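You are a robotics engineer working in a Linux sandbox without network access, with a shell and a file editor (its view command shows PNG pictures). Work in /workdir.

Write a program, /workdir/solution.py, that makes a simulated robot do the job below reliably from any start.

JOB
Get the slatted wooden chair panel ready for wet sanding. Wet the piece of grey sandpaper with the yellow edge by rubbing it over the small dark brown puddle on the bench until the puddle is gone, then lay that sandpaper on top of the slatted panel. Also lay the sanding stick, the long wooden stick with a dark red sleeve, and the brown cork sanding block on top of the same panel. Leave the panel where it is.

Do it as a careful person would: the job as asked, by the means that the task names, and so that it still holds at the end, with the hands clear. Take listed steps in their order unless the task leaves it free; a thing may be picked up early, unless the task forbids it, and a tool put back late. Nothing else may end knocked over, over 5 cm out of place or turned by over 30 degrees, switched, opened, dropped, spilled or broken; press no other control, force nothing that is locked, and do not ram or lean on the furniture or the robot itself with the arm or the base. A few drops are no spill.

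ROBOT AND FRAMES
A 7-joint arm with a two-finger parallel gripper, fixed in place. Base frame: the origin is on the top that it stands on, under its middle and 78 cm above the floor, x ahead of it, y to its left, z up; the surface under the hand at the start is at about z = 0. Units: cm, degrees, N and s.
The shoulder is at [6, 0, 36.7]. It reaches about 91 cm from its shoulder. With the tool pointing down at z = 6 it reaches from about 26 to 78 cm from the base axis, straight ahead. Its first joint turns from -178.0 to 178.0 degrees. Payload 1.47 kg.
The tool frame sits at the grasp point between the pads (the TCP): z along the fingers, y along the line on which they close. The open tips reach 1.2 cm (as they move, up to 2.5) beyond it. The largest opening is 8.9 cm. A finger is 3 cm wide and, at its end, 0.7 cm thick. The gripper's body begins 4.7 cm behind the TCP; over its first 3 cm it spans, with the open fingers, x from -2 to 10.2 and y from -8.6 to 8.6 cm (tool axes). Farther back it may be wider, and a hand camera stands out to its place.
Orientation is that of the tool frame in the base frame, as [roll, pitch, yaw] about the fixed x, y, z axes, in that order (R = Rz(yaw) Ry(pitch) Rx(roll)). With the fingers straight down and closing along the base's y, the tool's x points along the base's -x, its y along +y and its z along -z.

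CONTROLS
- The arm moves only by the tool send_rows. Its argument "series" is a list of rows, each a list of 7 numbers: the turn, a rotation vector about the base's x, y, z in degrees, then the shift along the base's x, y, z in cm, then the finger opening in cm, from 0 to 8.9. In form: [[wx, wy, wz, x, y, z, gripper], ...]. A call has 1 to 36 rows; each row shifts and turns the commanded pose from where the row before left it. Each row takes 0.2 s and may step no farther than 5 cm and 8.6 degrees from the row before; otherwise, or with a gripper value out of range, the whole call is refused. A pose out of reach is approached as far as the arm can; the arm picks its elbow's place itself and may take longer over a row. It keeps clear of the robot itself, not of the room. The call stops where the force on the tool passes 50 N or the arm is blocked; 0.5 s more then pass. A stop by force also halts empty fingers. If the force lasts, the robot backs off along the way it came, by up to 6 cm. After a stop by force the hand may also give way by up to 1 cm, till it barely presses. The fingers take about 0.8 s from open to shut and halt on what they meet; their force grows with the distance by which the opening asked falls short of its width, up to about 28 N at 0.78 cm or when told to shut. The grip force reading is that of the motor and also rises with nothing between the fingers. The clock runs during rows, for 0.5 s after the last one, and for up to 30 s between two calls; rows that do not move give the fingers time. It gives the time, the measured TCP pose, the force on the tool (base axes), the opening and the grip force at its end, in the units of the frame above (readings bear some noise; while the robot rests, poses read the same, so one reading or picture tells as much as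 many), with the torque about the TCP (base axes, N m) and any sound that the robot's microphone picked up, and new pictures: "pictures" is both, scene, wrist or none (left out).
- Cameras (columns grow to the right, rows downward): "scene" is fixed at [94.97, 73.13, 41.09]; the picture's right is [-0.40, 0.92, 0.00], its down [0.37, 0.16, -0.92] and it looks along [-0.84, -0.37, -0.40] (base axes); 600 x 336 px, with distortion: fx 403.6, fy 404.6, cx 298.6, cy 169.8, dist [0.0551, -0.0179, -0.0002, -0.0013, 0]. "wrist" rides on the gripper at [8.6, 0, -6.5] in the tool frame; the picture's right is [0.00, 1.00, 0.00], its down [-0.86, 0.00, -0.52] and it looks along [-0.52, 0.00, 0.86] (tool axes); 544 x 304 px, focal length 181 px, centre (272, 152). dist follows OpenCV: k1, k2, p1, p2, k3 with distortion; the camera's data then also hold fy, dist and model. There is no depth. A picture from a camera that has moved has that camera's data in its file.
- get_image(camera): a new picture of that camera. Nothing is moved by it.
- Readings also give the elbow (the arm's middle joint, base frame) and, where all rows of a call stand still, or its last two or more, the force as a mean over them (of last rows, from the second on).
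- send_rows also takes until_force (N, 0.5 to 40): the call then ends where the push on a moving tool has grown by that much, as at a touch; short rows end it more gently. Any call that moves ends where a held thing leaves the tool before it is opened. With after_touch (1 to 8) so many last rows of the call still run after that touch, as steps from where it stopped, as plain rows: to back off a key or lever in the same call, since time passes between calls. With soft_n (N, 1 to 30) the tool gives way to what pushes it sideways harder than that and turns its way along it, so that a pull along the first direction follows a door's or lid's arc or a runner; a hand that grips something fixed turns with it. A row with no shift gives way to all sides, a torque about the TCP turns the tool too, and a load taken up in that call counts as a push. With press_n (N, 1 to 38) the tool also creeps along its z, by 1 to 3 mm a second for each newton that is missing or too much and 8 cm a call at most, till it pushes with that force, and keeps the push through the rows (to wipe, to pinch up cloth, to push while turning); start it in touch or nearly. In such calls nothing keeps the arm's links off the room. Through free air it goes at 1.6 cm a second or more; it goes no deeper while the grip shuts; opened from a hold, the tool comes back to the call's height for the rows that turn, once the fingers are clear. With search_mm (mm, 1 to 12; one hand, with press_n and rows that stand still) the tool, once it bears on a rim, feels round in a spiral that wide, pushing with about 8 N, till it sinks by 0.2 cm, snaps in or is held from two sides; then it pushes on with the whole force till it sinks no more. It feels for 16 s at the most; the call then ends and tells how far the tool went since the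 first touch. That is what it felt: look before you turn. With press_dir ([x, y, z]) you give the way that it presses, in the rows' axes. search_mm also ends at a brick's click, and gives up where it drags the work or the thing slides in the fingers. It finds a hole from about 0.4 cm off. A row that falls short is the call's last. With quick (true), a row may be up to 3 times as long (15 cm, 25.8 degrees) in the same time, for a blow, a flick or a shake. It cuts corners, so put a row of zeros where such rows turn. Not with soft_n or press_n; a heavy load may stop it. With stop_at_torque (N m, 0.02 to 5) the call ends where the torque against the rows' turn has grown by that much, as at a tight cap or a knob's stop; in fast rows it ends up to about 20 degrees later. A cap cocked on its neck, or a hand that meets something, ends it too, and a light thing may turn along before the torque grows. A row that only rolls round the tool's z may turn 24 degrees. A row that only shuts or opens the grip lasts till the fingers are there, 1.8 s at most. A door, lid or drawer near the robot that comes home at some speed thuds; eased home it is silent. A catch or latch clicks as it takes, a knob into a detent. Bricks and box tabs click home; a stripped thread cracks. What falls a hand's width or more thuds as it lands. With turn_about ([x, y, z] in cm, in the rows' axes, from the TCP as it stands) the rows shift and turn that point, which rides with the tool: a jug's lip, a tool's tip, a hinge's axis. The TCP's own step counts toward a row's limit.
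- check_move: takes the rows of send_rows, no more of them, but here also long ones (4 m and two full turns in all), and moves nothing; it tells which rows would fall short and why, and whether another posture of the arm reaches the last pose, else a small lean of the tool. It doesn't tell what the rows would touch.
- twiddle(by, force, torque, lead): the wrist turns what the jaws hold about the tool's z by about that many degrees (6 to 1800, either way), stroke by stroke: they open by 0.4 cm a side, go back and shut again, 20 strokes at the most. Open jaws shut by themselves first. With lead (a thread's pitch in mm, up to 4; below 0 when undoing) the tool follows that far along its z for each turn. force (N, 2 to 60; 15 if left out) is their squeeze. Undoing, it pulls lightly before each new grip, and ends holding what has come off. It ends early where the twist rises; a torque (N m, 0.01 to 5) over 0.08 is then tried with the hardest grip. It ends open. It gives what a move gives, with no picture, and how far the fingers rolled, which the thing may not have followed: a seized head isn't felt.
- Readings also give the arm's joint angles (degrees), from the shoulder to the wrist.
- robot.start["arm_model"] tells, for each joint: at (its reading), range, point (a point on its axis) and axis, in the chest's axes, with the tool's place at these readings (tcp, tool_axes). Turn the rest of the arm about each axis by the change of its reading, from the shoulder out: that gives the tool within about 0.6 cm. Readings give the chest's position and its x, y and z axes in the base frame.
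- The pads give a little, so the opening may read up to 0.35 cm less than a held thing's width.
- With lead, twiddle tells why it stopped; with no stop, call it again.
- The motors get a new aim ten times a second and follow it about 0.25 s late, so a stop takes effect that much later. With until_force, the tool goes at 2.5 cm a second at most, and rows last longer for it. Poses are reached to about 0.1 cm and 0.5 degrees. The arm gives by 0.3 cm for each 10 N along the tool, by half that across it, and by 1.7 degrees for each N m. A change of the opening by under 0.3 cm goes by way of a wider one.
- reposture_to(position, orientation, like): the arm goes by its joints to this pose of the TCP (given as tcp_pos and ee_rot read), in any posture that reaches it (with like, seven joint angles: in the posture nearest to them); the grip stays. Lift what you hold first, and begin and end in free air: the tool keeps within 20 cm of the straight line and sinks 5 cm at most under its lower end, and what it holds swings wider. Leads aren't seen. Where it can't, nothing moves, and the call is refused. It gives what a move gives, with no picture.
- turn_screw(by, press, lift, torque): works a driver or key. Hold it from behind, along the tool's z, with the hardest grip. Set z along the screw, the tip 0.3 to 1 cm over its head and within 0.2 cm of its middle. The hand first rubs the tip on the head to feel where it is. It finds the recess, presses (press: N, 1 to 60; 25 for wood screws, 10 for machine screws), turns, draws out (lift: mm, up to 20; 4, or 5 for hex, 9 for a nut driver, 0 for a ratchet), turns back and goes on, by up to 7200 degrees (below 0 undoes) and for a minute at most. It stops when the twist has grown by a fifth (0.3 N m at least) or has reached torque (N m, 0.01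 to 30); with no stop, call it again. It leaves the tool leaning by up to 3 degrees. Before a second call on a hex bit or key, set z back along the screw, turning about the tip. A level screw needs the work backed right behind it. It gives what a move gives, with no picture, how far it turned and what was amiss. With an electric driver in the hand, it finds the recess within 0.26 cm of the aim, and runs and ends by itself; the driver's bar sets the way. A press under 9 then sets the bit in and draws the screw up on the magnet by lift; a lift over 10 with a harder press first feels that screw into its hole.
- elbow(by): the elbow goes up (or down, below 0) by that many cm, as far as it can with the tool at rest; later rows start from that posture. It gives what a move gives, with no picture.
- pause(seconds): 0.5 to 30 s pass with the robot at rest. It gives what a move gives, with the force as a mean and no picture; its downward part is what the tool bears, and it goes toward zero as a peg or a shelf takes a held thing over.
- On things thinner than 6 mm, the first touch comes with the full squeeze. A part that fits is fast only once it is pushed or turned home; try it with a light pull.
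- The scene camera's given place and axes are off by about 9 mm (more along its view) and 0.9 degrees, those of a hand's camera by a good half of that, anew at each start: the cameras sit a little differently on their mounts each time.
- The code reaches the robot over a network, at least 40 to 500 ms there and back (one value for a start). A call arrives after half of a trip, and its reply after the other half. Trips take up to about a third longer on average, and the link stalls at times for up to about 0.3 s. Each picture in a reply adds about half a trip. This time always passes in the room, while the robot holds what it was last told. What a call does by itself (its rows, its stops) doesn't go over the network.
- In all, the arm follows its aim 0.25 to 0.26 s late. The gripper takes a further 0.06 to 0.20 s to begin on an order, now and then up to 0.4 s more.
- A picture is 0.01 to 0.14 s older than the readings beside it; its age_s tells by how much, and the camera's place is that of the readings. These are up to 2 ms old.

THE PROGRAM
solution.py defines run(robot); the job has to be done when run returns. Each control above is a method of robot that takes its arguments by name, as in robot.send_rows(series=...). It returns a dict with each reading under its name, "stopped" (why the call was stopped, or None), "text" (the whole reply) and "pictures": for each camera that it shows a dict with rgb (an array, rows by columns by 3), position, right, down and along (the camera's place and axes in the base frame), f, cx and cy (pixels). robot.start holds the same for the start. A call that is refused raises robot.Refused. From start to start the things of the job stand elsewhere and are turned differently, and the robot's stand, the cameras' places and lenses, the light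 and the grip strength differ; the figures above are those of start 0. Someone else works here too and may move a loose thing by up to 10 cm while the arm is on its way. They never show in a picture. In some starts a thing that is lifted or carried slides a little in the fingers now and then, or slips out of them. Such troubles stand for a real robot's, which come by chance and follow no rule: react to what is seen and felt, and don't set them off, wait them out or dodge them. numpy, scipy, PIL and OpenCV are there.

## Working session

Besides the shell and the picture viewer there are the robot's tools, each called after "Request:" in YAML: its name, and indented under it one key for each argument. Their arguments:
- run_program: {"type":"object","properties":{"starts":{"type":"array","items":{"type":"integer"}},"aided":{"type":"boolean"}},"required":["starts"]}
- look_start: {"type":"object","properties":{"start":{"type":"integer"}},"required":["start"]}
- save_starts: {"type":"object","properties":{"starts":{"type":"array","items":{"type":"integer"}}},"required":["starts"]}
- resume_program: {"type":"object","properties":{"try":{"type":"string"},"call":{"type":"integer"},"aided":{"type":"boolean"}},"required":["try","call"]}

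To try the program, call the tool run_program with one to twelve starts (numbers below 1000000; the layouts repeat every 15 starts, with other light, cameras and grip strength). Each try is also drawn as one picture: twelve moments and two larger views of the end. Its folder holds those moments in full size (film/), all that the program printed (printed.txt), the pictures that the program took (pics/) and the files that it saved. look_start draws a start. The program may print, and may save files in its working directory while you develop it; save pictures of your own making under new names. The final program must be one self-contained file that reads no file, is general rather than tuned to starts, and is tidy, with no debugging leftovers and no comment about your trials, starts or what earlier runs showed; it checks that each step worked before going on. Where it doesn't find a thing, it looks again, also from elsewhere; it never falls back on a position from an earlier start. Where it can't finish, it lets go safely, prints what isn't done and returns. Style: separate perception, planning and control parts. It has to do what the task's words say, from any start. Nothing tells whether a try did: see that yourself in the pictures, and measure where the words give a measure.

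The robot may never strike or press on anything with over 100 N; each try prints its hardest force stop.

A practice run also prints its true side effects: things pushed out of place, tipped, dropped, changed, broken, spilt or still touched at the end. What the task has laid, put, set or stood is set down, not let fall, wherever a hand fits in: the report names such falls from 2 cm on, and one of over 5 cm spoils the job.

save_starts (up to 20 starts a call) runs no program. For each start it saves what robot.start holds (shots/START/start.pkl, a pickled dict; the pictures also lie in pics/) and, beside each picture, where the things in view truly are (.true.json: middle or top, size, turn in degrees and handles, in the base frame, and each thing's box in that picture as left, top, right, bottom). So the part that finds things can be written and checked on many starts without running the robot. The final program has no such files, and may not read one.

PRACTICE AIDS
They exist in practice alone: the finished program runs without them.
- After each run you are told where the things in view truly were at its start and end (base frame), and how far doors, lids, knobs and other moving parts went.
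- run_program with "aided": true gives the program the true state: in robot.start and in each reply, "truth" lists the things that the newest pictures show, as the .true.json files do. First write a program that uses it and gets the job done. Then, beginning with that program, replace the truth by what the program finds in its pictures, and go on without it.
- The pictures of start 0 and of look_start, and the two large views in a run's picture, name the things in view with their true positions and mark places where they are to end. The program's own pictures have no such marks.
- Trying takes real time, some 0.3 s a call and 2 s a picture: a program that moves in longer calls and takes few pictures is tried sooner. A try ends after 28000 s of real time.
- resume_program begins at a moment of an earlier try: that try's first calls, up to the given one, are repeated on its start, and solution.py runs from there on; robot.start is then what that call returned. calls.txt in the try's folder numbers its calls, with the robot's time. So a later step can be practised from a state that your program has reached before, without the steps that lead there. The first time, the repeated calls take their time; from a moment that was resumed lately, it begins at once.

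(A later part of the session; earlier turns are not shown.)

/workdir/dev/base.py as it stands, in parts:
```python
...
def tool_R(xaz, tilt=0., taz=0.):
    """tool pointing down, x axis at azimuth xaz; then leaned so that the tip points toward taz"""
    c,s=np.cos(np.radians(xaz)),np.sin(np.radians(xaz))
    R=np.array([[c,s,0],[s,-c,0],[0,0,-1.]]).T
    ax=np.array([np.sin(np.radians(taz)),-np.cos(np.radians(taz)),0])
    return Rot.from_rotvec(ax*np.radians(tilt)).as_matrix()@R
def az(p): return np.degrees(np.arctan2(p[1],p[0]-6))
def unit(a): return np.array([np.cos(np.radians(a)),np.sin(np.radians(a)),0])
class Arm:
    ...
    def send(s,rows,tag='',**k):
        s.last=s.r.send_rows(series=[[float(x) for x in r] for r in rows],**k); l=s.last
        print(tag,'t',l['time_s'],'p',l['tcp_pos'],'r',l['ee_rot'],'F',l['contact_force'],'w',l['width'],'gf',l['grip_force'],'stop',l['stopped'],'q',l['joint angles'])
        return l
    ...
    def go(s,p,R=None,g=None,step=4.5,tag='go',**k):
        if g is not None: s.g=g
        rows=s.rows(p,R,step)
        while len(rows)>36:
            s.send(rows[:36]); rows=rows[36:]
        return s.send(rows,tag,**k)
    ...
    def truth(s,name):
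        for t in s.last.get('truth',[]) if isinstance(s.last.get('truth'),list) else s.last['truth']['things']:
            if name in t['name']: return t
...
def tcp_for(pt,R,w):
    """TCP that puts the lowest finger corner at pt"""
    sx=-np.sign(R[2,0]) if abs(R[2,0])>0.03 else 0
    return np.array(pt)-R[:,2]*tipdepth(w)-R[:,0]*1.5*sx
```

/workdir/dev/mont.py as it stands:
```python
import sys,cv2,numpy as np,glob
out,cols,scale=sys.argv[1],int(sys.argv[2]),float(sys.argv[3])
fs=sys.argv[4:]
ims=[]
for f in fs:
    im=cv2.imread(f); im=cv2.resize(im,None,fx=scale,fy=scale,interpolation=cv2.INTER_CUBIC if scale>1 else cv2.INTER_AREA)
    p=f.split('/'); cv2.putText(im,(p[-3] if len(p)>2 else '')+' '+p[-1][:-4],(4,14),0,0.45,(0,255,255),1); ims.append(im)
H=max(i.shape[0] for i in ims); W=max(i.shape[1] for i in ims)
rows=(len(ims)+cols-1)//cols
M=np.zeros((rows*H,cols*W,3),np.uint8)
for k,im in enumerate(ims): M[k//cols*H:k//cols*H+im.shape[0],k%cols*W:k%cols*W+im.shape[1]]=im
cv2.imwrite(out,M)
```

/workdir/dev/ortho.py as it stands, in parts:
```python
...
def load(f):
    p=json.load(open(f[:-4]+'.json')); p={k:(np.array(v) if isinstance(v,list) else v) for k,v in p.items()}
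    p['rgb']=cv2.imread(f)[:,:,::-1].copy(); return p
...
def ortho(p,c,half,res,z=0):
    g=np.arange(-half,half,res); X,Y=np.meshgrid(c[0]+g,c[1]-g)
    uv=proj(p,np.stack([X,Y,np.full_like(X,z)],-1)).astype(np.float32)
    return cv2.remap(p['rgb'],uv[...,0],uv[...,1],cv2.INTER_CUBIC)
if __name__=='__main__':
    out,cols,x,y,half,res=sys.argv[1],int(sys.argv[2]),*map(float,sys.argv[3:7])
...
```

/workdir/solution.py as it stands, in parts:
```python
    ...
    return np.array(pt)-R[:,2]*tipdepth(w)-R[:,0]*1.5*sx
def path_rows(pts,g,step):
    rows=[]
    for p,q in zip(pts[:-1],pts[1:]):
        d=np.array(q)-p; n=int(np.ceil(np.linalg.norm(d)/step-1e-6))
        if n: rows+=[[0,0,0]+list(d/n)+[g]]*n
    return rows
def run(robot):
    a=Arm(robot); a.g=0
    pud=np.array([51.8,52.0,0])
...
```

View /workdir/tmp/a.png

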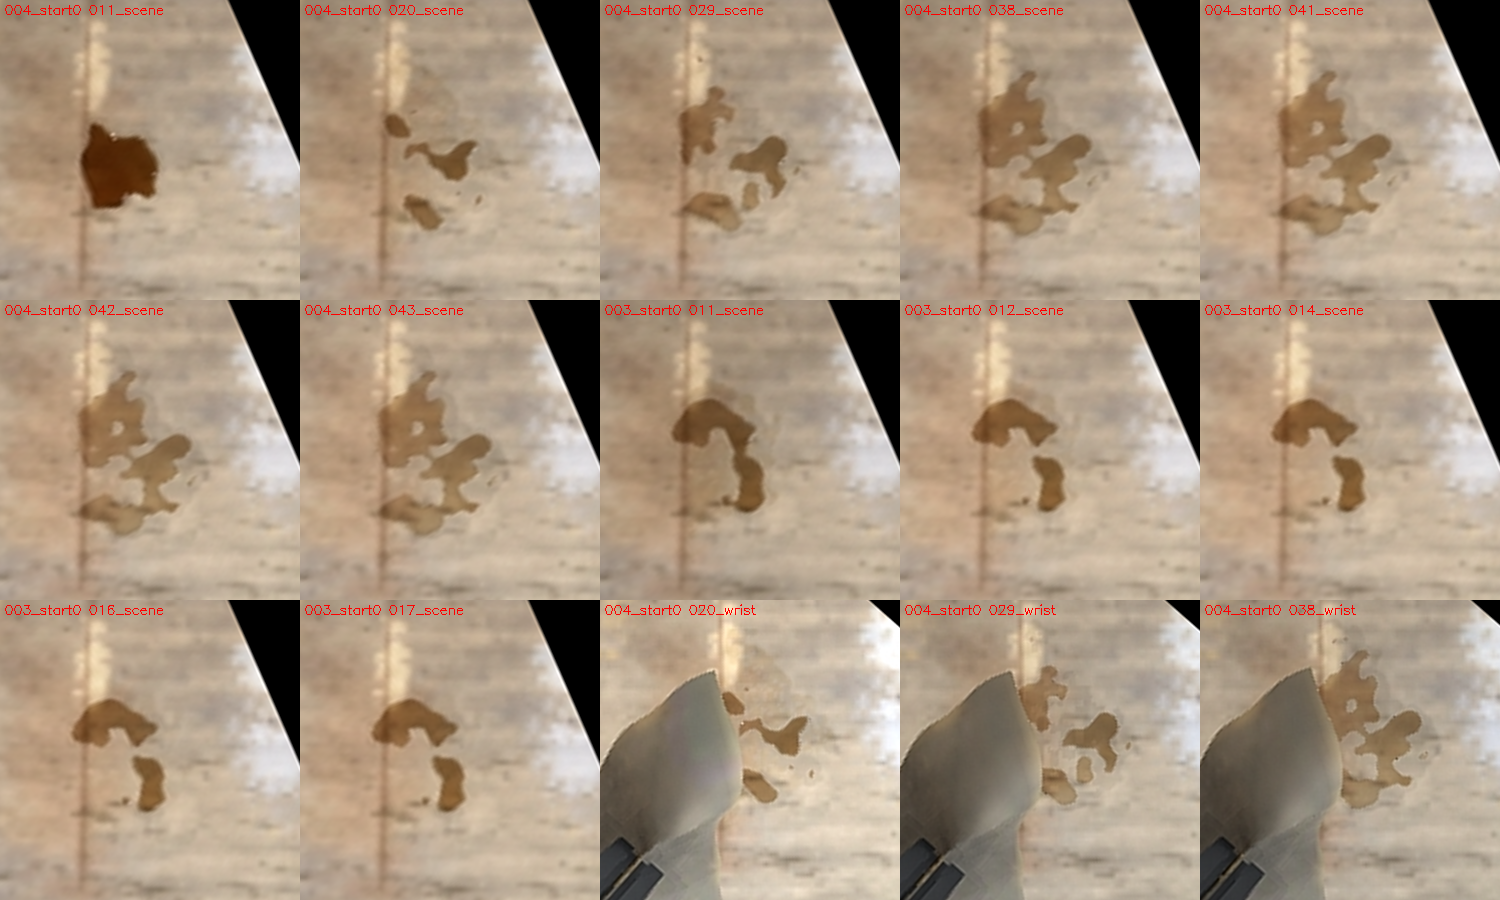

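```bash
cd /workdir; cat > dev/od.py <<'EOF'
import sys; sys.path.insert(0,'/workdir/dev')
from ortho import *
import glob
def get(f,c=(52,52)):
    im=np.log(ortho(load(f),c,9,0.1).astype(float)+2)
    return im
ref_files=sorted(glob.glob('/workdir/runs/004_start0/pics/0[1-4]*_scene.png'))[1:]+sorted(glob.glob('/workdir/runs/003_start0/pics/01[1-7]_scene.png'))
def norm(im,ref): return im-np.median((im-ref).reshape(-1,3)[(im.sum(2)>6).ravel()],0)
if __name__=='__main__':
    fs=sys.argv[1:]
    r0=get(ref_files[0]); st=np.array([norm(get(f),r0) for f in ref_files+fs])
    ref=np.take_along_axis(st,st.sum(3,keepdims=True).argmax(0)[None].repeat(3,3),0)[0]
    out=[]
    for f in fs:
        d=ref-norm(get(f),ref); d=cv2.GaussianBlur(d,(0,0),1)
        m=(d[...,2]>0.13)&(ref.sum(2)>6)
        print(f,'area %.1f'%(m.sum()*.01),'OD',(d[m].sum(0)*.01).round(2),'max',np.percentile(d[m],90,axis=0).round(2) if m.any() else 0)
        o=np.hstack([np.clip(np.exp(get(f))[:,:,::-1],0,255),np.clip(255-d[...,2:]*400,0,255).repeat(3,2)]).astype(np.uint8).copy()
        q=f.split('/'); cv2.putText(o,q[-3][:3]+' '+q[-1][:3],(4,14),0,0.45,(0,0,255),1); out.append(o)
    while len(out)%4: out.append(out[0]*0)
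    cv2.imwrite('/workdir/tmp/a.png',np.vstack([np.hstack(out[i:i+4]) for i in range(0,len(out),4)]))
EOF
python3 dev/od.py runs/004_start0/pics/0{11,20,29,38,43}_scene.png runs/003_start0/pics/0{11,12,17}_scene.png; cat runs/004_start0/printed.txt | cut -c1-120 | head -22
```

```text
runs/004_start0/pics/011_scene.png area 19.3 OD [11.55 19.88 40.45] max [0.8  1.42 3.07]
runs/004_start0/pics/020_scene.png area 14.8 OD [3.11 4.44 6.83] max [0.36 0.53 0.82]
runs/004_start0/pics/029_scene.png area 24.1 OD [ 4.9  7.  10.6] max [0.36 0.5  0.77]
runs/004_start0/pics/038_scene.png area 35.3 OD [ 6.67  9.68 14.56] max [0.25 0.37 0.58]
runs/004_start0/pics/043_scene.png area 32.9 OD [ 5.82  8.55 13.26] max [0.24 0.35 0.56]
runs/003_start0/pics/011_scene.png area 33.1 OD [ 6.93  9.74 14.94] max [0.41 0.61 0.96]
runs/003_start0/pics/012_scene.png area 16.0 OD [ 4.06  6.22 10.1 ] max [0.38 0.57 0.95]
runs/003_start0/pics/017_scene.png area 15.7 OD [3.82 5.97 9.77] max [0.37 0.57 0.94]
go t 24.2 p [45.93, 45.43, 13.87] r [179.8, -24.9, 48.5] F [0.1, 0.2, 0.0] w 0.16 gf 28.0 stop None q [46.5, 31.2, 1.5, 
go t 26.9 p [52.56, 52.93, 4.71] r [-179.8, -9.9, 48.6] F [0.3, -0.6, -0.3] w 0.16 gf 27.6 stop None q [46.0, 62.9, 3.9,
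go t 29.6 p [52.58, 52.82, 2.89] r [-179.8, -9.9, 48.6] F [0.0, -0.6, 1.7] w 0.16 gf 28.0 stop stopped in row 10: the fo
 t 36.4 p [52.68, 54.84, 2.78] r [-179.8, -10.3, 48.6] F [-1.3, 1.6, 4.4] w 0.16 gf 27.9 stop None q [47.2, 69.0, 3.9, 6
 t 40.4 p [52.72, 52.99, 2.79] r [-179.9, -10.5, 48.6] F [0.3, 2.3, 3.9] w 0.16 gf 27.7 stop None q [45.8, 65.5, 4.1, 69
go t 41.6 p [52.68, 52.74, 7.14] r [-180.0, -9.9, 48.5] F [-0.4, -0.1, -0.4] w 0.16 gf 27.8 stop None q [45.5, 59.6, 4.4
go t 43.8 p [45.67, 45.19, 14.02] r [-179.7, -24.8, 48.4] F [0.2, 0.2, 0.1] w 0.16 gf 27.3 stop None q [45.0, 30.5, 2.8,
{'name': 'grey sandpaper', 'centre': [46.5, 46.1, 11.4], 'corners': [[42.8, 41.8, 10.6], [50.1, 43.0, 8.9], [49.2, 51.8,
go t 46.5 p [52.84, 52.48, 4.59] r [179.8, -10.5, 48.7] F [0.7, 0.3, 0.3] w 0.16 gf 27.4 stop None q [45.2, 62.3, 4.4, 7
go t 49.2 p [52.46, 53.17, 2.82] r [-180.0, -9.8, 48.7] F [-0.1, -1.0, 1.6] w 0.16 gf 27.6 stop stopped in row 9: the fo
 t 56.0 p [52.14, 55.18, 2.76] r [180.0, -10.3, 48.8] F [1.5, 3.2, 3.5] w 0.16 gf 27.8 stop None q [47.4, 68.8, 4.5, 62.
 t 60.1 p [52.45, 53.38, 2.78] r [-179.9, -10.3, 48.7] F [0.3, 2.3, 4.8] w 0.16 gf 28.2 stop None q [45.7, 65.9, 4.8, 68
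go t 61.5 p [52.33, 53.29, 7.42] r [179.8, -9.8, 48.8] F [-0.3, -0.1, 0.0] w 0.16 gf 27.6 stop None q [45.6, 59.8, 5.0, 
go t 63.7 p [45.7, 45.12, 13.79] r [-179.7, -24.9, 48.7] F [0.4, -0.4, -0.1] w 0.16 gf 28.5 stop None q [44.1, 30.8, 3.5
{'name': 'grey sandpaper', 'centre': [46.6, 46.1, 11.2], 'corners': [[42.9, 41.8, 10.3], [50.3, 42.8, 9.1], [49.1, 51.8,
go t 66.3 p [52.7, 52.75, 4.76] r [179.7, -10.2, 48.8] F [0.5, 0.0, -0.7] w 0.16 gf 28.0 stop None q [45.1, 62.5, 4.9, 7
go t 69.1 p [52.65, 52.9, 2.83] r [179.7, -10.2, 48.8] F [0.1, 0.0, 1.1] w 0.16 gf 27.8 stop stopped in row 9: the force
 t 75.9 p [52.66, 54.93, 2.78] r [-179.9, -10.2, 48.4] F [-2.0, 1.6, 3.2] w 0.16 gf 27.8 stop None q [46.6, 69.3, 5.1, 6
 t 79.9 p [52.65, 53.12, 2.78] r [-179.9, -10.4, 48.4] F [-0.3, 1.6, 4.0] w 0.16 gf 27.5 stop None q [45.2, 65.7, 5.2, 6
go t 81.2 p [52.51, 52.89, 7.46] r [-179.9, -10.2, 48.4] F [0.0, -0.2, 0.1] w 0.16 gf 27.8 stop None q [44.7, 59.1, 5.6,
go t 83.4 p [45.62, 45.27, 14.03] r [179.9, -24.9, 48.9] F [0.4, 0.4, 0.0] w 0.16 gf 27.8 stop None q [44.5, 30.5, 3.1, 
{'name': 'grey sandpaper', 'centre': [46.5, 46.2, 11.5], 'corners': [[42.8, 41.9, 10.5], [50.3, 42.9, 9.4], [49.0, 52.0,
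```

```bash
cd /workdir; python3 - <<'EOF'
s=open('dev/base.py').read()
s=s.replace("""print(tag,'t',l['time_s'],'p',l['tcp_pos'],'r',l['ee_rot'],'F',l['contact_force'],'w',l['width'],'gf',l['grip_force'],'stop',l['stopped'],'q',l['joint angles'])""",
"""s.log.append(' '.join(map(str,(tag,'t',l['time_s'],'p',l['tcp_pos'],'r',l['ee_rot'],'F',l['contact_force'],'w',l['width'],'gf',l['grip_force'],'stop',str(l['stopped'])[:30],'q',l['joint angles']))))
        open('log.txt','w').write('\\n'.join(s.log))""").replace("s.n=0","s.log=[]")
s+='''
def path_rows(pts,g,step):
    rows=[]
    for p,q in zip(pts[:-1],pts[1:]):
        d=np.array(q)-p; n=int(np.ceil(np.linalg.norm(d)/step-1e-6))
        if n: rows+=[[0,0,0]+list(d/n)+[g]]*n
    return rows
'''
open('dev/base.py','w').write(s)
EOF
cat > dev/e4.py <<'EOF'
def run(robot):
    a=Arm(robot); a.g=0
    pud=np.array([51.8,52.0,0])
    z=az(pud); u=unit(z); v=unit(z+90)
    R=tool_R(z,10,z)
    view=pud-u*9+[0,0,14]
    a.go(view,tool_R(z,25,z),pictures='scene')
    for k in range(4):
        e1,e2=(u,v) if k%2==0 else (v,u)
        pts=[np.zeros(3)]
        for i,o in enumerate(np.linspace(-3,3,5)):
            s=1 if i%2 else -1
            pts+=[e1*o+e2*3.5*s,e1*o-e2*3.5*s]
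        pts.append(np.zeros(3))
        a.go(tcp_for(pud+[0,0,2],R,0),R)
        a.go(tcp_for(pud+[0,0,0.55],R,0),R,step=0.3)
        rows=path_rows(pts,0,1.2)
        for i in range(0,len(rows),30):
            a.send(rows[i:i+30])
            print(a.p,a.last['contact_force'])
        a.go(a.p+[0,0,5])
        a.go(view,tool_R(z,25,z),pictures='both')
EOF
cat dev/base.py dev/e4.py > solution.py
```

```text
(no output)
```

Request:
resume_program:
  try: "003_start0"
  call: 7
  aided: true

```text
start 0: the program ran to its end; ended at 98 s after 25 calls; force stops 0; side effects: sandpaper is still touched; picture: runs/005_start0/film.png
truly, at the start (base frame, cm): grey sandpaper middle [49.0, 63.6, 0.2], its own corners [[51.4, 70.0, 0.4], [44.2, 67.3, 0.2], [46.9, 57.9, 1.1], [54.2, 59.6, 0.0]], 100% lying open; slatted chair panel middle [10.0, 45.8, 1.4], turned 92.0 degrees; sanding stick middle [35.3, 51.8, 1.4], turned -82.0 degrees; sanding block middle [39.9, 16.6, 1.5], turned -8.0 degrees
truly, at the end (base frame, cm): grey sandpaper middle [46.6, 46.6, 11.5], its own corners [[49.4, 52.2, 13.6], [43.6, 48.8, 9.9], [42.9, 42.3, 10.6], [50.2, 43.5, 8.9]], 70% lying open; slatted chair panel middle [10.0, 45.8, 1.4], turned 92.0 degrees; sanding stick middle [35.3, 51.8, 1.4], turned -82.0 degrees; sanding block middle [39.9, 16.6, 1.5], turned -8.0 degrees; crumpled sandpaper scrap middle [66.6, 40.9, 0.4], its own corners [[67.4, 42.3, 0.1], [65.0, 41.5, 0.0], [65.7, 39.3, 0.0], [68.0, 40.5, 0.1]], 100% lying open; crumpled paper scrap middle [69.4, 45.5, 0.6], its own corners [[69.1, 48.9, 0.3], [65.9, 46.7, 0.4], [69.8, 42.0, 0.0], [73.3, 44.9, 0.1]], 100% lying open
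[52.51 54.98  3.46] [0.6, -0.5, 0.6]
[52.44 52.89  3.28] [0.2, -0.1, 0.7]
[52.28 54.48  2.92] [-0.3, 0.7, 0.7]
[52.71 52.75  2.97] [0.6, -0.5, 1.5]
[52.82 54.85  3.47] [1.4, 0.2, 0.2]
[52.6  53.01  3.44] [-0.2, 0.1, 0.4]
[52.47 54.62  3.28] [0.2, 0.9, 0.5]
[52.68 52.77  3.26] [1.0, 0.2, -0.5]
```

```bash
cd /workdir; ls runs/005_start0; python3 dev/od.py runs/005_start0/pics/*_scene.png
```

```text
calls.txt
film
film.png
log.txt
pics
printed.txt
solution.py
runs/005_start0/pics/011_scene.png area 21.9 OD [12.38 21.06 42.2 ] max [0.79 1.42 3.07]
runs/005_start0/pics/012_scene.png area 34.3 OD [16.1  26.58 48.94] max [0.79 1.39 3.03]
runs/005_start0/pics/020_scene.png area 47.0 OD [10.65 15.37 21.35] max [0.42 0.59 0.92]
runs/005_start0/pics/028_scene.png area 33.4 OD [ 8.31 11.83 15.6 ] max [0.42 0.56 0.8 ]
runs/005_start0/pics/036_scene.png area 40.1 OD [ 9.34 13.15 17.29] max [0.44 0.56 0.61]
runs/005_start0/pics/044_scene.png area 41.7 OD [10.03 14.12 18.63] max [0.43 0.55 0.73]
```

View /workdir/tmp/a.png

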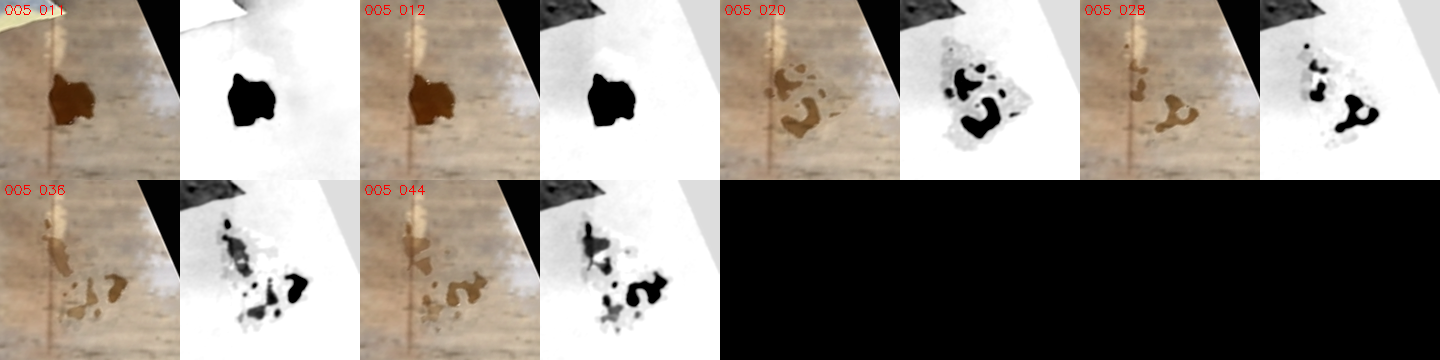

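```bash
cd /workdir; sed -i 's/    ref=np.take_along_axis.*/    ref=np.take_along_axis(st,np.argsort(st.sum(3,keepdims=True),0)[-2][None].repeat(3,3),0)[0]/' dev/od.py
cat > dev/e5.py <<'EOF'
def run(robot):
    a=Arm(robot); a.g=0
    sp=np.array([49,63.6,0]); pud=np.array([51.8,52.0,0])
    z=az(pud); u=unit(z); v=unit(z+90)
    R=tool_R(z,12,z)
    a.go(tcp_for(sp+[0,0,2],R,0),R,pictures='both')
    a.go(tcp_for(sp+[0,0,-1],R,0),R,step=0.3,until_force=2)
    P=dict(press_n=3,press_dir=[0,0,-1])
    off=sp-pud
    for k in range(3):
        circ=[np.array([np.cos(t),np.sin(t),0])*2 for t in np.linspace(0,4*np.pi,17)]
        rows=path_rows([off,np.zeros(3)],0,0.8)
        a.send(rows,pictures='wrist',**P)
        a.send(path_rows([np.zeros(3)]+circ+[np.zeros(3)],0,1.),**P) if 0 else None
        rows=path_rows([np.zeros(3)]+circ+[np.zeros(3)],0,1.6)
        a.send(rows,pictures='wrist',**P)
        off=np.array([-3,11.,0])
        a.send(path_rows([np.zeros(3),off],0,0.8),pictures='both',**P)
        print(a.truth('grey sandpaper'))
    a.go(a.p+[-10,-3,12],pictures='scene')
    for k in range(3):
        robot.pause(seconds=20); robot.get_image(camera='scene')
EOF
cat dev/base.py dev/e5.py > solution.py
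```

```text
(no output)
```

Request:
resume_program:
  try: "003_start0"
  call: 2
  aided: true

```text
start 0: the program ran to its end; ended at 117 s after 18 calls; force stops 0; side effects: none; picture: runs/006_start0/film.png
truly, at the start (base frame, cm): grey sandpaper middle [49.0, 63.6, 0.2], its own corners [[51.4, 70.0, 0.4], [44.2, 67.3, 0.2], [46.9, 57.9, 1.1], [54.2, 59.6, 0.0]], 100% lying open; slatted chair panel middle [10.0, 45.8, 1.4], turned 92.0 degrees; sanding stick middle [35.3, 51.8, 1.4], turned -82.0 degrees; sanding block middle [39.9, 16.6, 1.5], turned -8.0 degrees
truly, at the end (base frame, cm): grey sandpaper middle [48.6, 68.1, 0.2], its own corners [[52.1, 73.9, 0.4], [44.6, 72.7, 0.2], [45.4, 62.9, 1.1], [52.9, 63.2, 0.0]], 100% lying open; slatted chair panel middle [10.0, 45.8, 1.4], turned 92.0 degrees; sanding stick middle [35.3, 51.8, 1.4], turned -82.0 degrees; sanding block middle [39.9, 16.6, 1.5], turned -8.0 degrees; crumpled sandpaper scrap middle [66.6, 40.9, 0.4], its own corners [[67.4, 42.3, 0.1], [65.0, 41.5, 0.0], [65.7, 39.3, 0.0], [68.0, 40.5, 0.1]], 100% lying open; crumpled paper scrap middle [69.4, 45.5, 0.6], its own corners [[69.1, 48.9, 0.3], [65.9, 46.7, 0.4], [69.8, 42.0, 0.0], [73.3, 44.9, 0.1]], 100% lying open
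{'name': 'grey sandpaper', 'centre': [48.6, 68.1, 0.2], 'corners': [[45.4, 62.8, 1.0], [52.9, 63.2, 0.0], [52.1, 73.9, 0.4], [44.5, 72.6, 0.2]], 'top_z': 1.0, 'own_corners': [[52.1, 73.9, 0.4], [44.5, 72.6, 0.2], [45.4, 62.8, 1.0], [52.9, 63.2, 0.0]], 'lies_open': 1.0}
{'name': 'grey sandpaper', 'centre': [48.6, 68.1, 0.2], 'corners': [[45.4, 62.8, 1.0], [52.9, 63.2, 0.0], [52.1, 73.9, 0.4], [44.5, 72.6, 0.2]], 'top_z': 1.0, 'own_corners': [[52.1, 73.9, 0.4], [44.5, 72.6, 0.2], [45.4, 62.8, 1.0], [52.9, 63.2, 0.0]], 'lies_open': 1.0}
{'name': 'grey sandpaper', 'centre': [48.6, 68.1, 0.2], 'corners': [[45.4, 62.9, 1.0], [52.9, 63.2, 0.0], [52.2, 73.9, 0.4], [44.6, 72.7, 0.2]], 'top_z': 1.0, 'own_corners': [[52.2, 73.9, 0.4], [44.6, 72.7, 0.2], [45.4, 62.9, 1.0], [52.9, 63.2, 0.0]], 'lies_open': 1.0}
```

```bash
cd /workdir; python3 dev/od.py runs/006_start0/pics/*_scene.png; python3 dev/mont.py tmp/b.png 4 0.7 runs/006_start0/pics/*_wrist.png
```

```text
runs/006_start0/pics/003_scene.png area 19.6 OD [11.2  19.58 40.36] max [0.78 1.41 3.06]
runs/006_start0/pics/008_scene.png area 32.0 OD [16.73 24.77 43.6 ] max [0.71 1.14 2.26]
runs/006_start0/pics/012_scene.png area 33.8 OD [17.46 25.81 44.71] max [0.68 1.1  2.12]
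runs/006_start0/pics/016_scene.png area 35.2 OD [17.73 26.17 44.93] max [0.66 1.06 2.03]
runs/006_start0/pics/017_scene.png area 27.6 OD [13.03 21.49 39.52] max [0.61 1.02 1.92]
runs/006_start0/pics/020_scene.png area 27.6 OD [13.02 21.54 39.64] max [0.61 1.02 1.93]
runs/006_start0/pics/023_scene.png area 27.6 OD [13.01 21.5  39.61] max [0.61 1.02 1.93]
runs/006_start0/pics/026_scene.png area 27.6 OD [13.   21.53 39.55] max [0.61 1.02 1.92]
```

View /workdir/tmp/a.png

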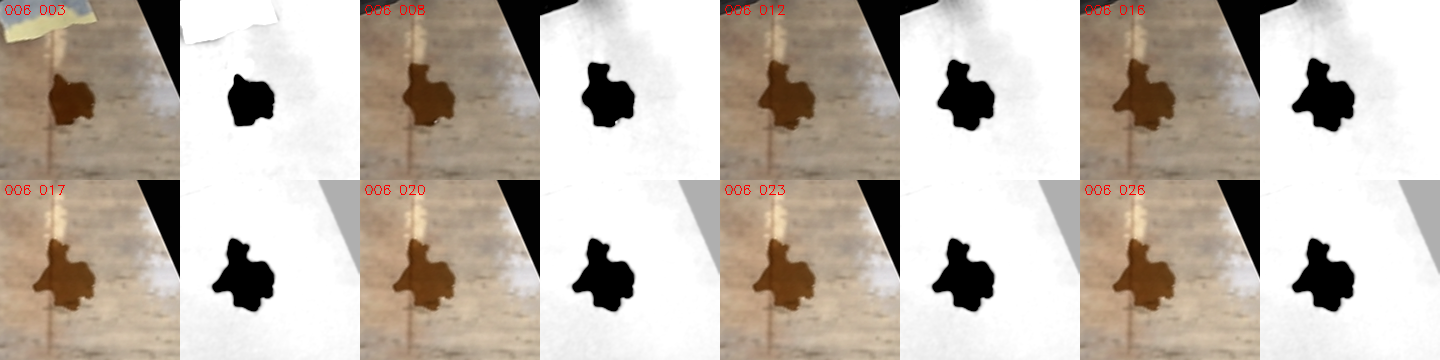

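View /workdir/tmp/b.png

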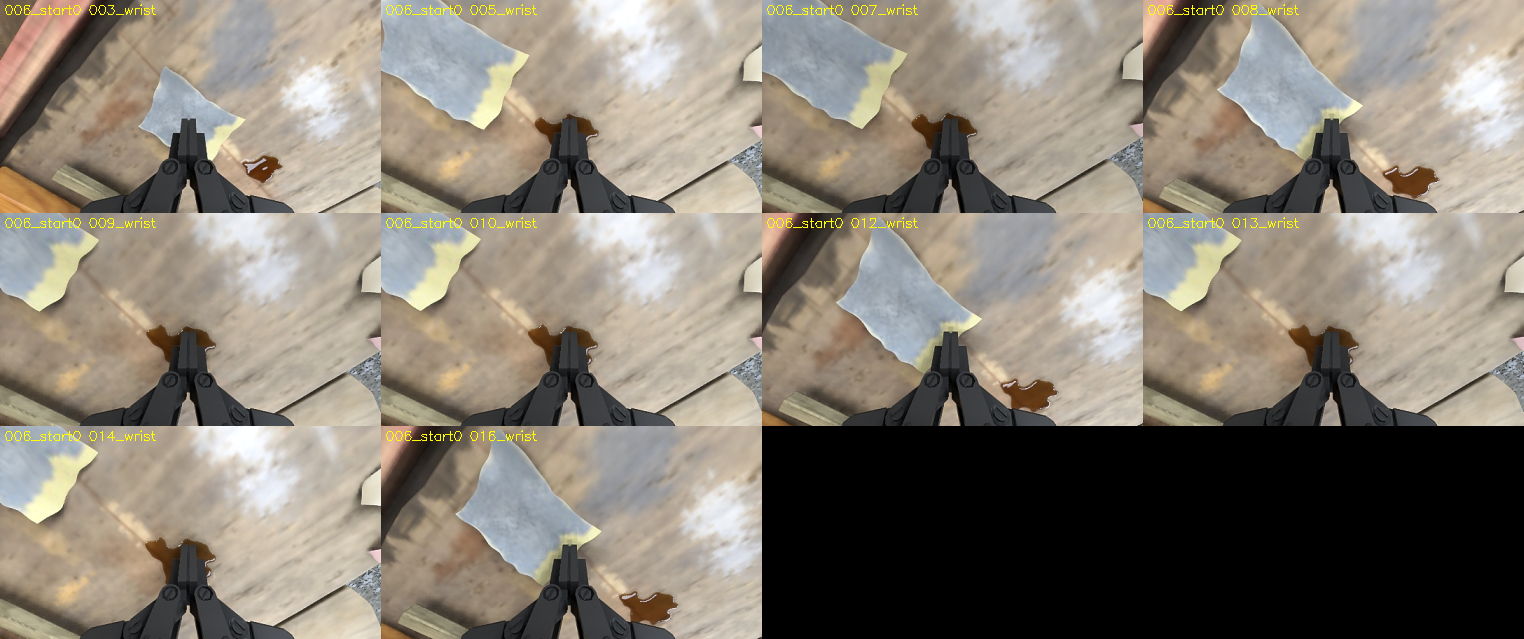

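```bash
cd /workdir; python3 - <<'EOF'
s=open('dev/od.py').read()
s=s.replace("""'OD',(d[m].sum(0)*.01).round(2),""","""'left %.1f%%'%((d[m].sum(0)@[-1,0,1])*.01/.292),""").replace("(ref.sum(2)>6)","(ref.sum(2)>6)&(get(f).sum(2)>6)&(np.hypot(*(np.mgrid[:180,:180]-90))<80)").replace("d[...,2]>0.13","d[...,2]>0.16")
open('dev/od.py','w').write(s)
EOF
python3 dev/od.py runs/005_start0/pics/*_scene.png runs/004_start0/pics/0{20,29,38}_scene.png
cat > dev/e6.py <<'EOF'
def run(robot):
    a=Arm(robot); a.g=0
    pud=np.array([51.8,52.0,0])
    z=az(pud); u=unit(z); v=unit(z+90)
    R=tool_R(z,10,z)
    view=pud-u*9+[0,0,14]
    def look():
        a.go(a.p+[0,0,4]); a.go(view,R,pictures='scene')
    def blot(p,h,wait):
        a.go(tcp_for(p+[0,0,2],R,0),R)
        a.go(tcp_for(p+[0,0,-1],R,0),R,step=0.3,until_force=2)
        print(a.p,a.last['contact_force'])
        if h: a.go(a.p+[0,0,h])
        robot.pause(seconds=wait)
    blot(pud,0,1); look()
    blot(pud,0,10); look()
    blot(pud+v*2,0,5); look()
    blot(pud-v*2,0,5); look()
    blot(pud-u*2,0,5); look()
    blot(pud+u*2,0,5); look()
    dry=pud+[1,6,0]
    blot(dry,0,1); a.send([[0]*7]*25,press_n=8,press_dir=[0,0,-1]); look()
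    dry=pud+[0,-6,0]
    blot(dry,0,1); a.send(path_rows(np.array([[0,0,0],[3,0,0],[-3,0,0],[3,0,0],[0,0,0.]]),0,1),press_n=3,press_dir=[0,0,-1]); look()
EOF
cat dev/base.py dev/e6.py > solution.py
```

```text
runs/005_start0/pics/011_scene.png area 19.3 left 101.2% max [0.79 1.43 3.08]
runs/005_start0/pics/012_scene.png area 19.2 left 102.5% max [0.81 1.43 3.14]
runs/005_start0/pics/020_scene.png area 23.4 left 24.5% max [0.42 0.62 0.99]
runs/005_start0/pics/028_scene.png area 15.3 left 14.7% max [0.39 0.55 0.87]
runs/005_start0/pics/036_scene.png area 21.0 left 16.9% max [0.43 0.61 0.92]
runs/005_start0/pics/044_scene.png area 23.7 left 19.3% max [0.38 0.55 0.85]
runs/004_start0/pics/020_scene.png area 12.2 left 13.6% max [0.38 0.56 0.91]
runs/004_start0/pics/029_scene.png area 23.6 left 20.9% max [0.36 0.51 0.77]
runs/004_start0/pics/038_scene.png area 34.1 left 28.0% max [0.26 0.38 0.59]
```

Request:
resume_program:
  try: "003_start0"
  call: 7

```text
start 0: the program ran to its end; ended at 135 s after 42 calls; force stops 0; side effects: sandpaper is still touched; picture: runs/007_start0/film.png
truly, at the start (base frame, cm): grey sandpaper middle [49.0, 63.6, 0.2], its own corners [[51.4, 70.0, 0.4], [44.2, 67.3, 0.2], [46.9, 57.9, 1.1], [54.2, 59.6, 0.0]], 100% lying open; slatted chair panel middle [10.0, 45.8, 1.4], turned 92.0 degrees; sanding stick middle [35.3, 51.8, 1.4], turned -82.0 degrees; sanding block middle [39.9, 16.6, 1.5], turned -8.0 degrees
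truly, at the end (base frame, cm): grey sandpaper middle [46.5, 45.6, 11.3], its own corners [[49.2, 51.6, 11.6], [43.1, 47.2, 9.9], [42.8, 41.3, 11.8], [49.8, 42.0, 8.9]], 72% lying open; slatted chair panel middle [10.0, 45.8, 1.4], turned 92.0 degrees; sanding stick middle [35.3, 51.8, 1.4], turned -82.0 degrees; sanding block middle [39.9, 16.6, 1.5], turned -8.0 degrees; crumpled sandpaper scrap middle [66.6, 40.9, 0.4], its own corners [[67.4, 42.3, 0.1], [65.0, 41.5, 0.0], [65.7, 39.3, 0.0], [68.0, 40.5, 0.1]], 100% lying open; crumpled paper scrap middle [69.4, 45.5, 0.6], its own corners [[69.1, 48.9, 0.3], [65.9, 46.7, 0.4], [69.8, 42.0, 0.0], [73.3, 44.9, 0.1]], 100% lying open
[52.42 52.92  2.89] [0.2, -0.2, 2.3]
[52.44 52.95  2.86] [0.1, 0.3, 0.4]
[51.13 54.31  2.86] [-0.3, 0.5, 1.5]
[54.37 51.48  2.87] [0.0, 0.7, 0.7]
[51.09 51.52  2.84] [-0.7, 0.4, 1.2]
[53.98 54.14  2.82] [0.4, -0.1, 1.3]
[53.68 58.68  2.81] [-0.4, -0.6, 1.9]
[52.42 46.82  2.81] [-0.3, 1.2, 0.9]
```

```bash
cd /workdir; python3 dev/od.py runs/007_start0/pics/*_scene.png
```

```text
runs/007_start0/pics/011_scene.png area 19.2 left 101.0% max [0.79 1.43 3.08]
runs/007_start0/pics/017_scene.png area 27.4 left 40.0% max [0.45 0.68 1.13]
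runs/007_start0/pics/023_scene.png area 18.8 left 29.1% max [0.41 0.65 1.12]
runs/007_start0/pics/029_scene.png area 14.9 left 22.8% max [0.43 0.67 1.16]
runs/007_start0/pics/036_scene.png area 14.3 left 17.6% max [0.46 0.68 1.11]
runs/007_start0/pics/042_scene.png area 14.3 left 18.2% max [0.45 0.67 1.06]
runs/007_start0/pics/048_scene.png area 15.3 left 18.7% max [0.43 0.65 1.07]
runs/007_start0/pics/056_scene.png area 16.1 left 19.2% max [0.42 0.63 1.  ]
runs/007_start0/pics/063_scene.png area 16.8 left 18.2% max [0.42 0.61 0.96]
```

View /workdir/tmp/a.png

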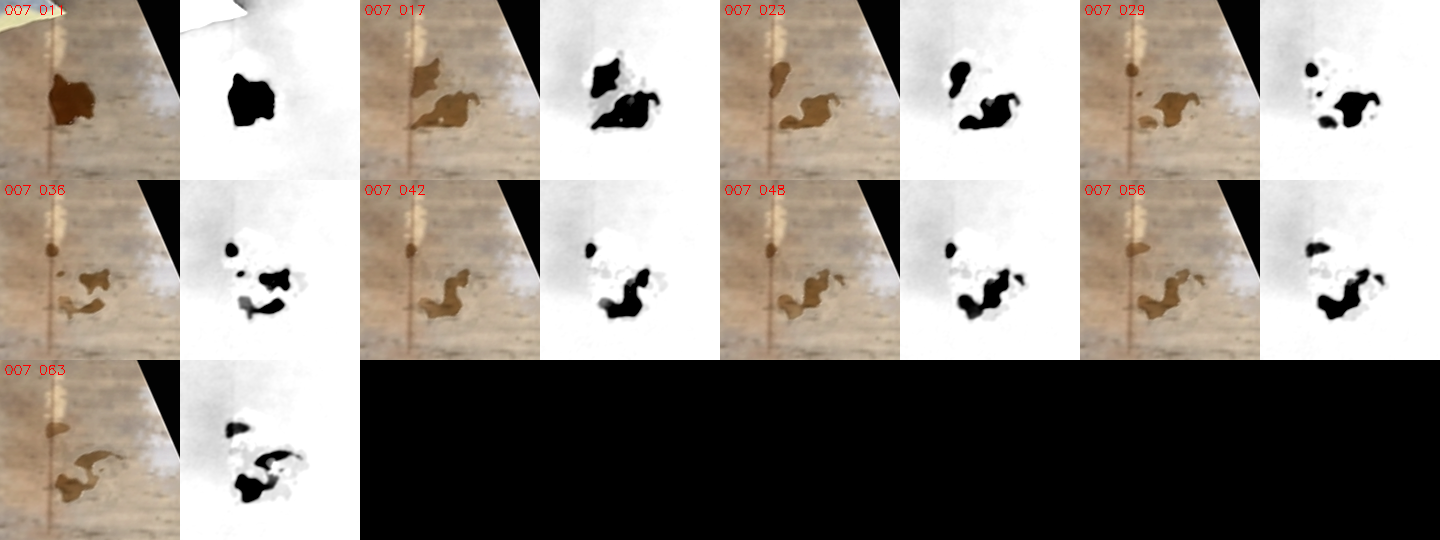

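```bash
cd /workdir; tail -2 runs/007_start0/calls.txt
cat > dev/e7.py <<'EOF'
def run(robot):
    a=Arm(robot); a.g=0
    pud=np.array([51.8,52.0,0])
    z=az(pud); u=unit(z); v=unit(z+90)
    R=tool_R(z,0,z)
    view=pud-u*9+[0,0,14]
    def look():
        a.go(a.p+[0,0,4]); a.go(view,R,pictures='scene')
    def down(p):
        a.go(tcp_for(p+[0,0,1.5],R,0),R)
        a.go(tcp_for(p+[0,0,-1],R,0),R,step=0.3,until_force=2)
        print(a.p,a.last['contact_force'])
    c=pud+[0.5,-1,0]
    down(c)
    circ=[np.array([np.cos(t),np.sin(t),0])*2.5 for t in np.linspace(0,4*np.pi,17)]
    a.send([[0]*7]*3,press_n=18,press_dir=[0,0,-1])
    a.send(path_rows([np.zeros(3)]+circ+[np.zeros(3)],0,2),press_n=18,press_dir=[0,0,-1])
    print(a.p,a.last['contact_force'])
    look()
    # far end of the sheet on the residue
    R0=R
    R=tool_R(z,-25,z)
    down(c-u*5); robot.pause(seconds=3)
    a.send(path_rows([np.zeros(3),v*2,-v*2,np.zeros(3)],0,0.5),press_n=3,press_dir=[0,0,-1],pictures='wrist')
    R=R0; look()
    down(c)
    a.send([[0]*6+[g] for g in [0,1,2,3,4,5,6,6]],press_n=3,pictures='wrist'); a.g=6
    a.go(a.p+[0,0,3],pictures='wrist')
    robot.pause(seconds=10)
    a.g=3
    a.go(a.p+[0,0,-3.5],step=0.3,until_force=2)
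    a.send([[0]*6+[g] for g in [3,3,2,1,0,0,0]],press_n=6,pictures='wrist'); a.g=0
    look()
EOF
cat dev/base.py dev/e7.py > solution.py
```

```text
48 133.7 s send_rows
49 135.2 s send_rows
```

Request:
resume_program:
  try: "007_start0"
  call: 59

```text
refused: call: 1 to 49 in that try
```

Request:
resume_program:
  try: "007_start0"
  call: 49

```text
start 0: the program ran to its end; ended at 191 s after 21 calls; force stops 0; side effects: none; picture: runs/008_start0/film.png
truly, at the start (base frame, cm): grey sandpaper middle [49.0, 63.6, 0.2], its own corners [[51.4, 70.0, 0.4], [44.2, 67.3, 0.2], [46.9, 57.9, 1.1], [54.2, 59.6, 0.0]], 100% lying open; slatted chair panel middle [10.0, 45.8, 1.4], turned 92.0 degrees; sanding stick middle [35.3, 51.8, 1.4], turned -82.0 degrees; sanding block middle [39.9, 16.6, 1.5], turned -8.0 degrees
truly, at the end (base frame, cm): grey sandpaper middle [50.4, 52.5, 0.5], its own corners [[52.8, 58.6, 1.1], [46.5, 54.4, 0.0], [46.9, 48.2, 1.2], [54.3, 48.7, 0.0]], 81% lying open; slatted chair panel middle [10.0, 45.8, 1.4], turned 92.0 degrees; sanding stick middle [35.3, 51.8, 1.4], turned -82.0 degrees; sanding block middle [39.9, 16.6, 1.5], turned -8.0 degrees; crumpled sandpaper scrap middle [66.6, 40.9, 0.4], its own corners [[67.4, 42.3, 0.1], [65.0, 41.5, 0.0], [65.7, 39.3, 0.0], [68.0, 40.5, 0.1]], 100% lying open
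[52.24 51.14  2.86] [-0.6, 0.7, 1.3]
[53.07 51.27  2.57] [6.7, -0.7, 12.9]
[48.05 46.51  5.55] [0.5, 0.2, -0.1]
[52.19 50.93  2.7 ] [-1.0, -0.4, 1.1]
```

```bash
cd /workdir; d=$(ls -d runs/* | tail -1); python3 dev/od.py $d/pics/*_scene.png; python3 dev/mont.py tmp/b.png 3 0.8 $d/pics/*_wrist.png
```

```text
runs/008_start0/pics/069_scene.png area 16.7 left 18.3% max [0.43 0.62 0.96]
runs/008_start0/pics/076_scene.png area 20.0 left 19.6% max [0.37 0.53 0.81]
runs/008_start0/pics/083_scene.png area 20.5 left 20.3% max [0.38 0.54 0.82]
runs/008_start0/pics/094_scene.png area 36.4 left 5.3% max [0.57 0.6  0.72]
```

View /workdir/tmp/a.png

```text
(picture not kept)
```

View /workdir/tmp/b.png

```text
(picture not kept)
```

```bash
cd /workdir; ls runs dev; python3 - <<'EOF'
import cv2,numpy as np
# colour of the paper over time (wetness)
for f in ['003_start0/pics/007','003_start0/pics/009','003_start0/pics/010','003_start0/pics/011','003_start0/pics/012','004_start0/pics/020','004_start0/pics/029','004_start0/pics/038','005_start0/pics/020','005_start0/pics/028','005_start0/pics/044']:
    im=cv2.imread(f'runs/{f}_wrist.png')[:,:,::-1].astype(float)
    out=[]
    for (x,y) in [(250,95),(255,120),(268,135),(245,170),(295,170)]:
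        c=im[y-2:y+3,x-2:x+3].reshape(-1,3).mean(0); out.append('%3d %+.2f %+.2f'%(c[1],np.log(c[0]/c[1]),np.log(c[2]/c[1])))
    print(f,' | '.join(out))
EOF
```

```text
dev:
base.py
e1.py
e2.py
e3.py
e4.py
e5.py
e6.py
e7.py
mont.py
od.py
ortho.py

runs:
002_start0
003_start0
004_start0
005_start0
006_start0
007_start0
008_start0
003_start0/pics/007 112 -0.03 +0.01 | 110 -0.03 -0.00 | 132 -0.05 +0.05 |  99 -0.02 -0.00 | 170 -0.10 +0.07
003_start0/pics/009 116 -0.04 +0.03 | 116 -0.02 +0.01 | 135 -0.05 +0.05 |  61 +0.18 -0.02 | 105 +0.09 +0.07
003_start0/pics/010 113 +0.05 +0.03 | 113 -0.02 -0.08 | 135 -0.06 -0.05 |  81 +0.05 -0.08 | 101 +0.09 -0.14
003_start0/pics/011 110 +0.02 -0.04 | 109 +0.03 -0.07 | 125 +0.05 -0.01 |  84 +0.10 -0.16 | 151 +0.02 -0.07
003_start0/pics/012 111 +0.03 -0.13 | 102 +0.09 -0.07 | 115 +0.02 -0.10 |  85 +0.11 -0.18 | 142 +0.03 -0.08
004_start0/pics/020 128 +0.04 -0.16 | 112 +0.05 -0.08 | 128 +0.07 -0.10 |  73 +0.10 -0.16 | 149 +0.02 -0.07
004_start0/pics/029 108 +0.11 -0.20 |  97 +0.08 -0.15 | 117 +0.06 -0.11 |  65 +0.09 -0.17 | 127 +0.03 -0.06
004_start0/pics/038 105 +0.11 -0.20 |  95 +0.08 -0.15 | 114 +0.07 -0.10 |  60 +0.10 -0.16 | 123 +0.03 -0.07
005_start0/pics/020 119 +0.02 -0.06 | 107 +0.09 -0.05 | 118 +0.06 -0.01 |  79 +0.11 -0.17 | 154 +0.02 -0.09
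005_start0/pics/028 113 +0.09 -0.16 | 105 +0.10 -0.15 | 122 +0.07 -0.11 |  76 +0.10 -0.16 | 151 +0.03 -0.07
005_start0/pics/044  99 +0.08 -0.16 |  93 +0.10 -0.16 | 107 +0.07 -0.12 |  66 +0.10 -0.16 | 133 +0.03 -0.06
```

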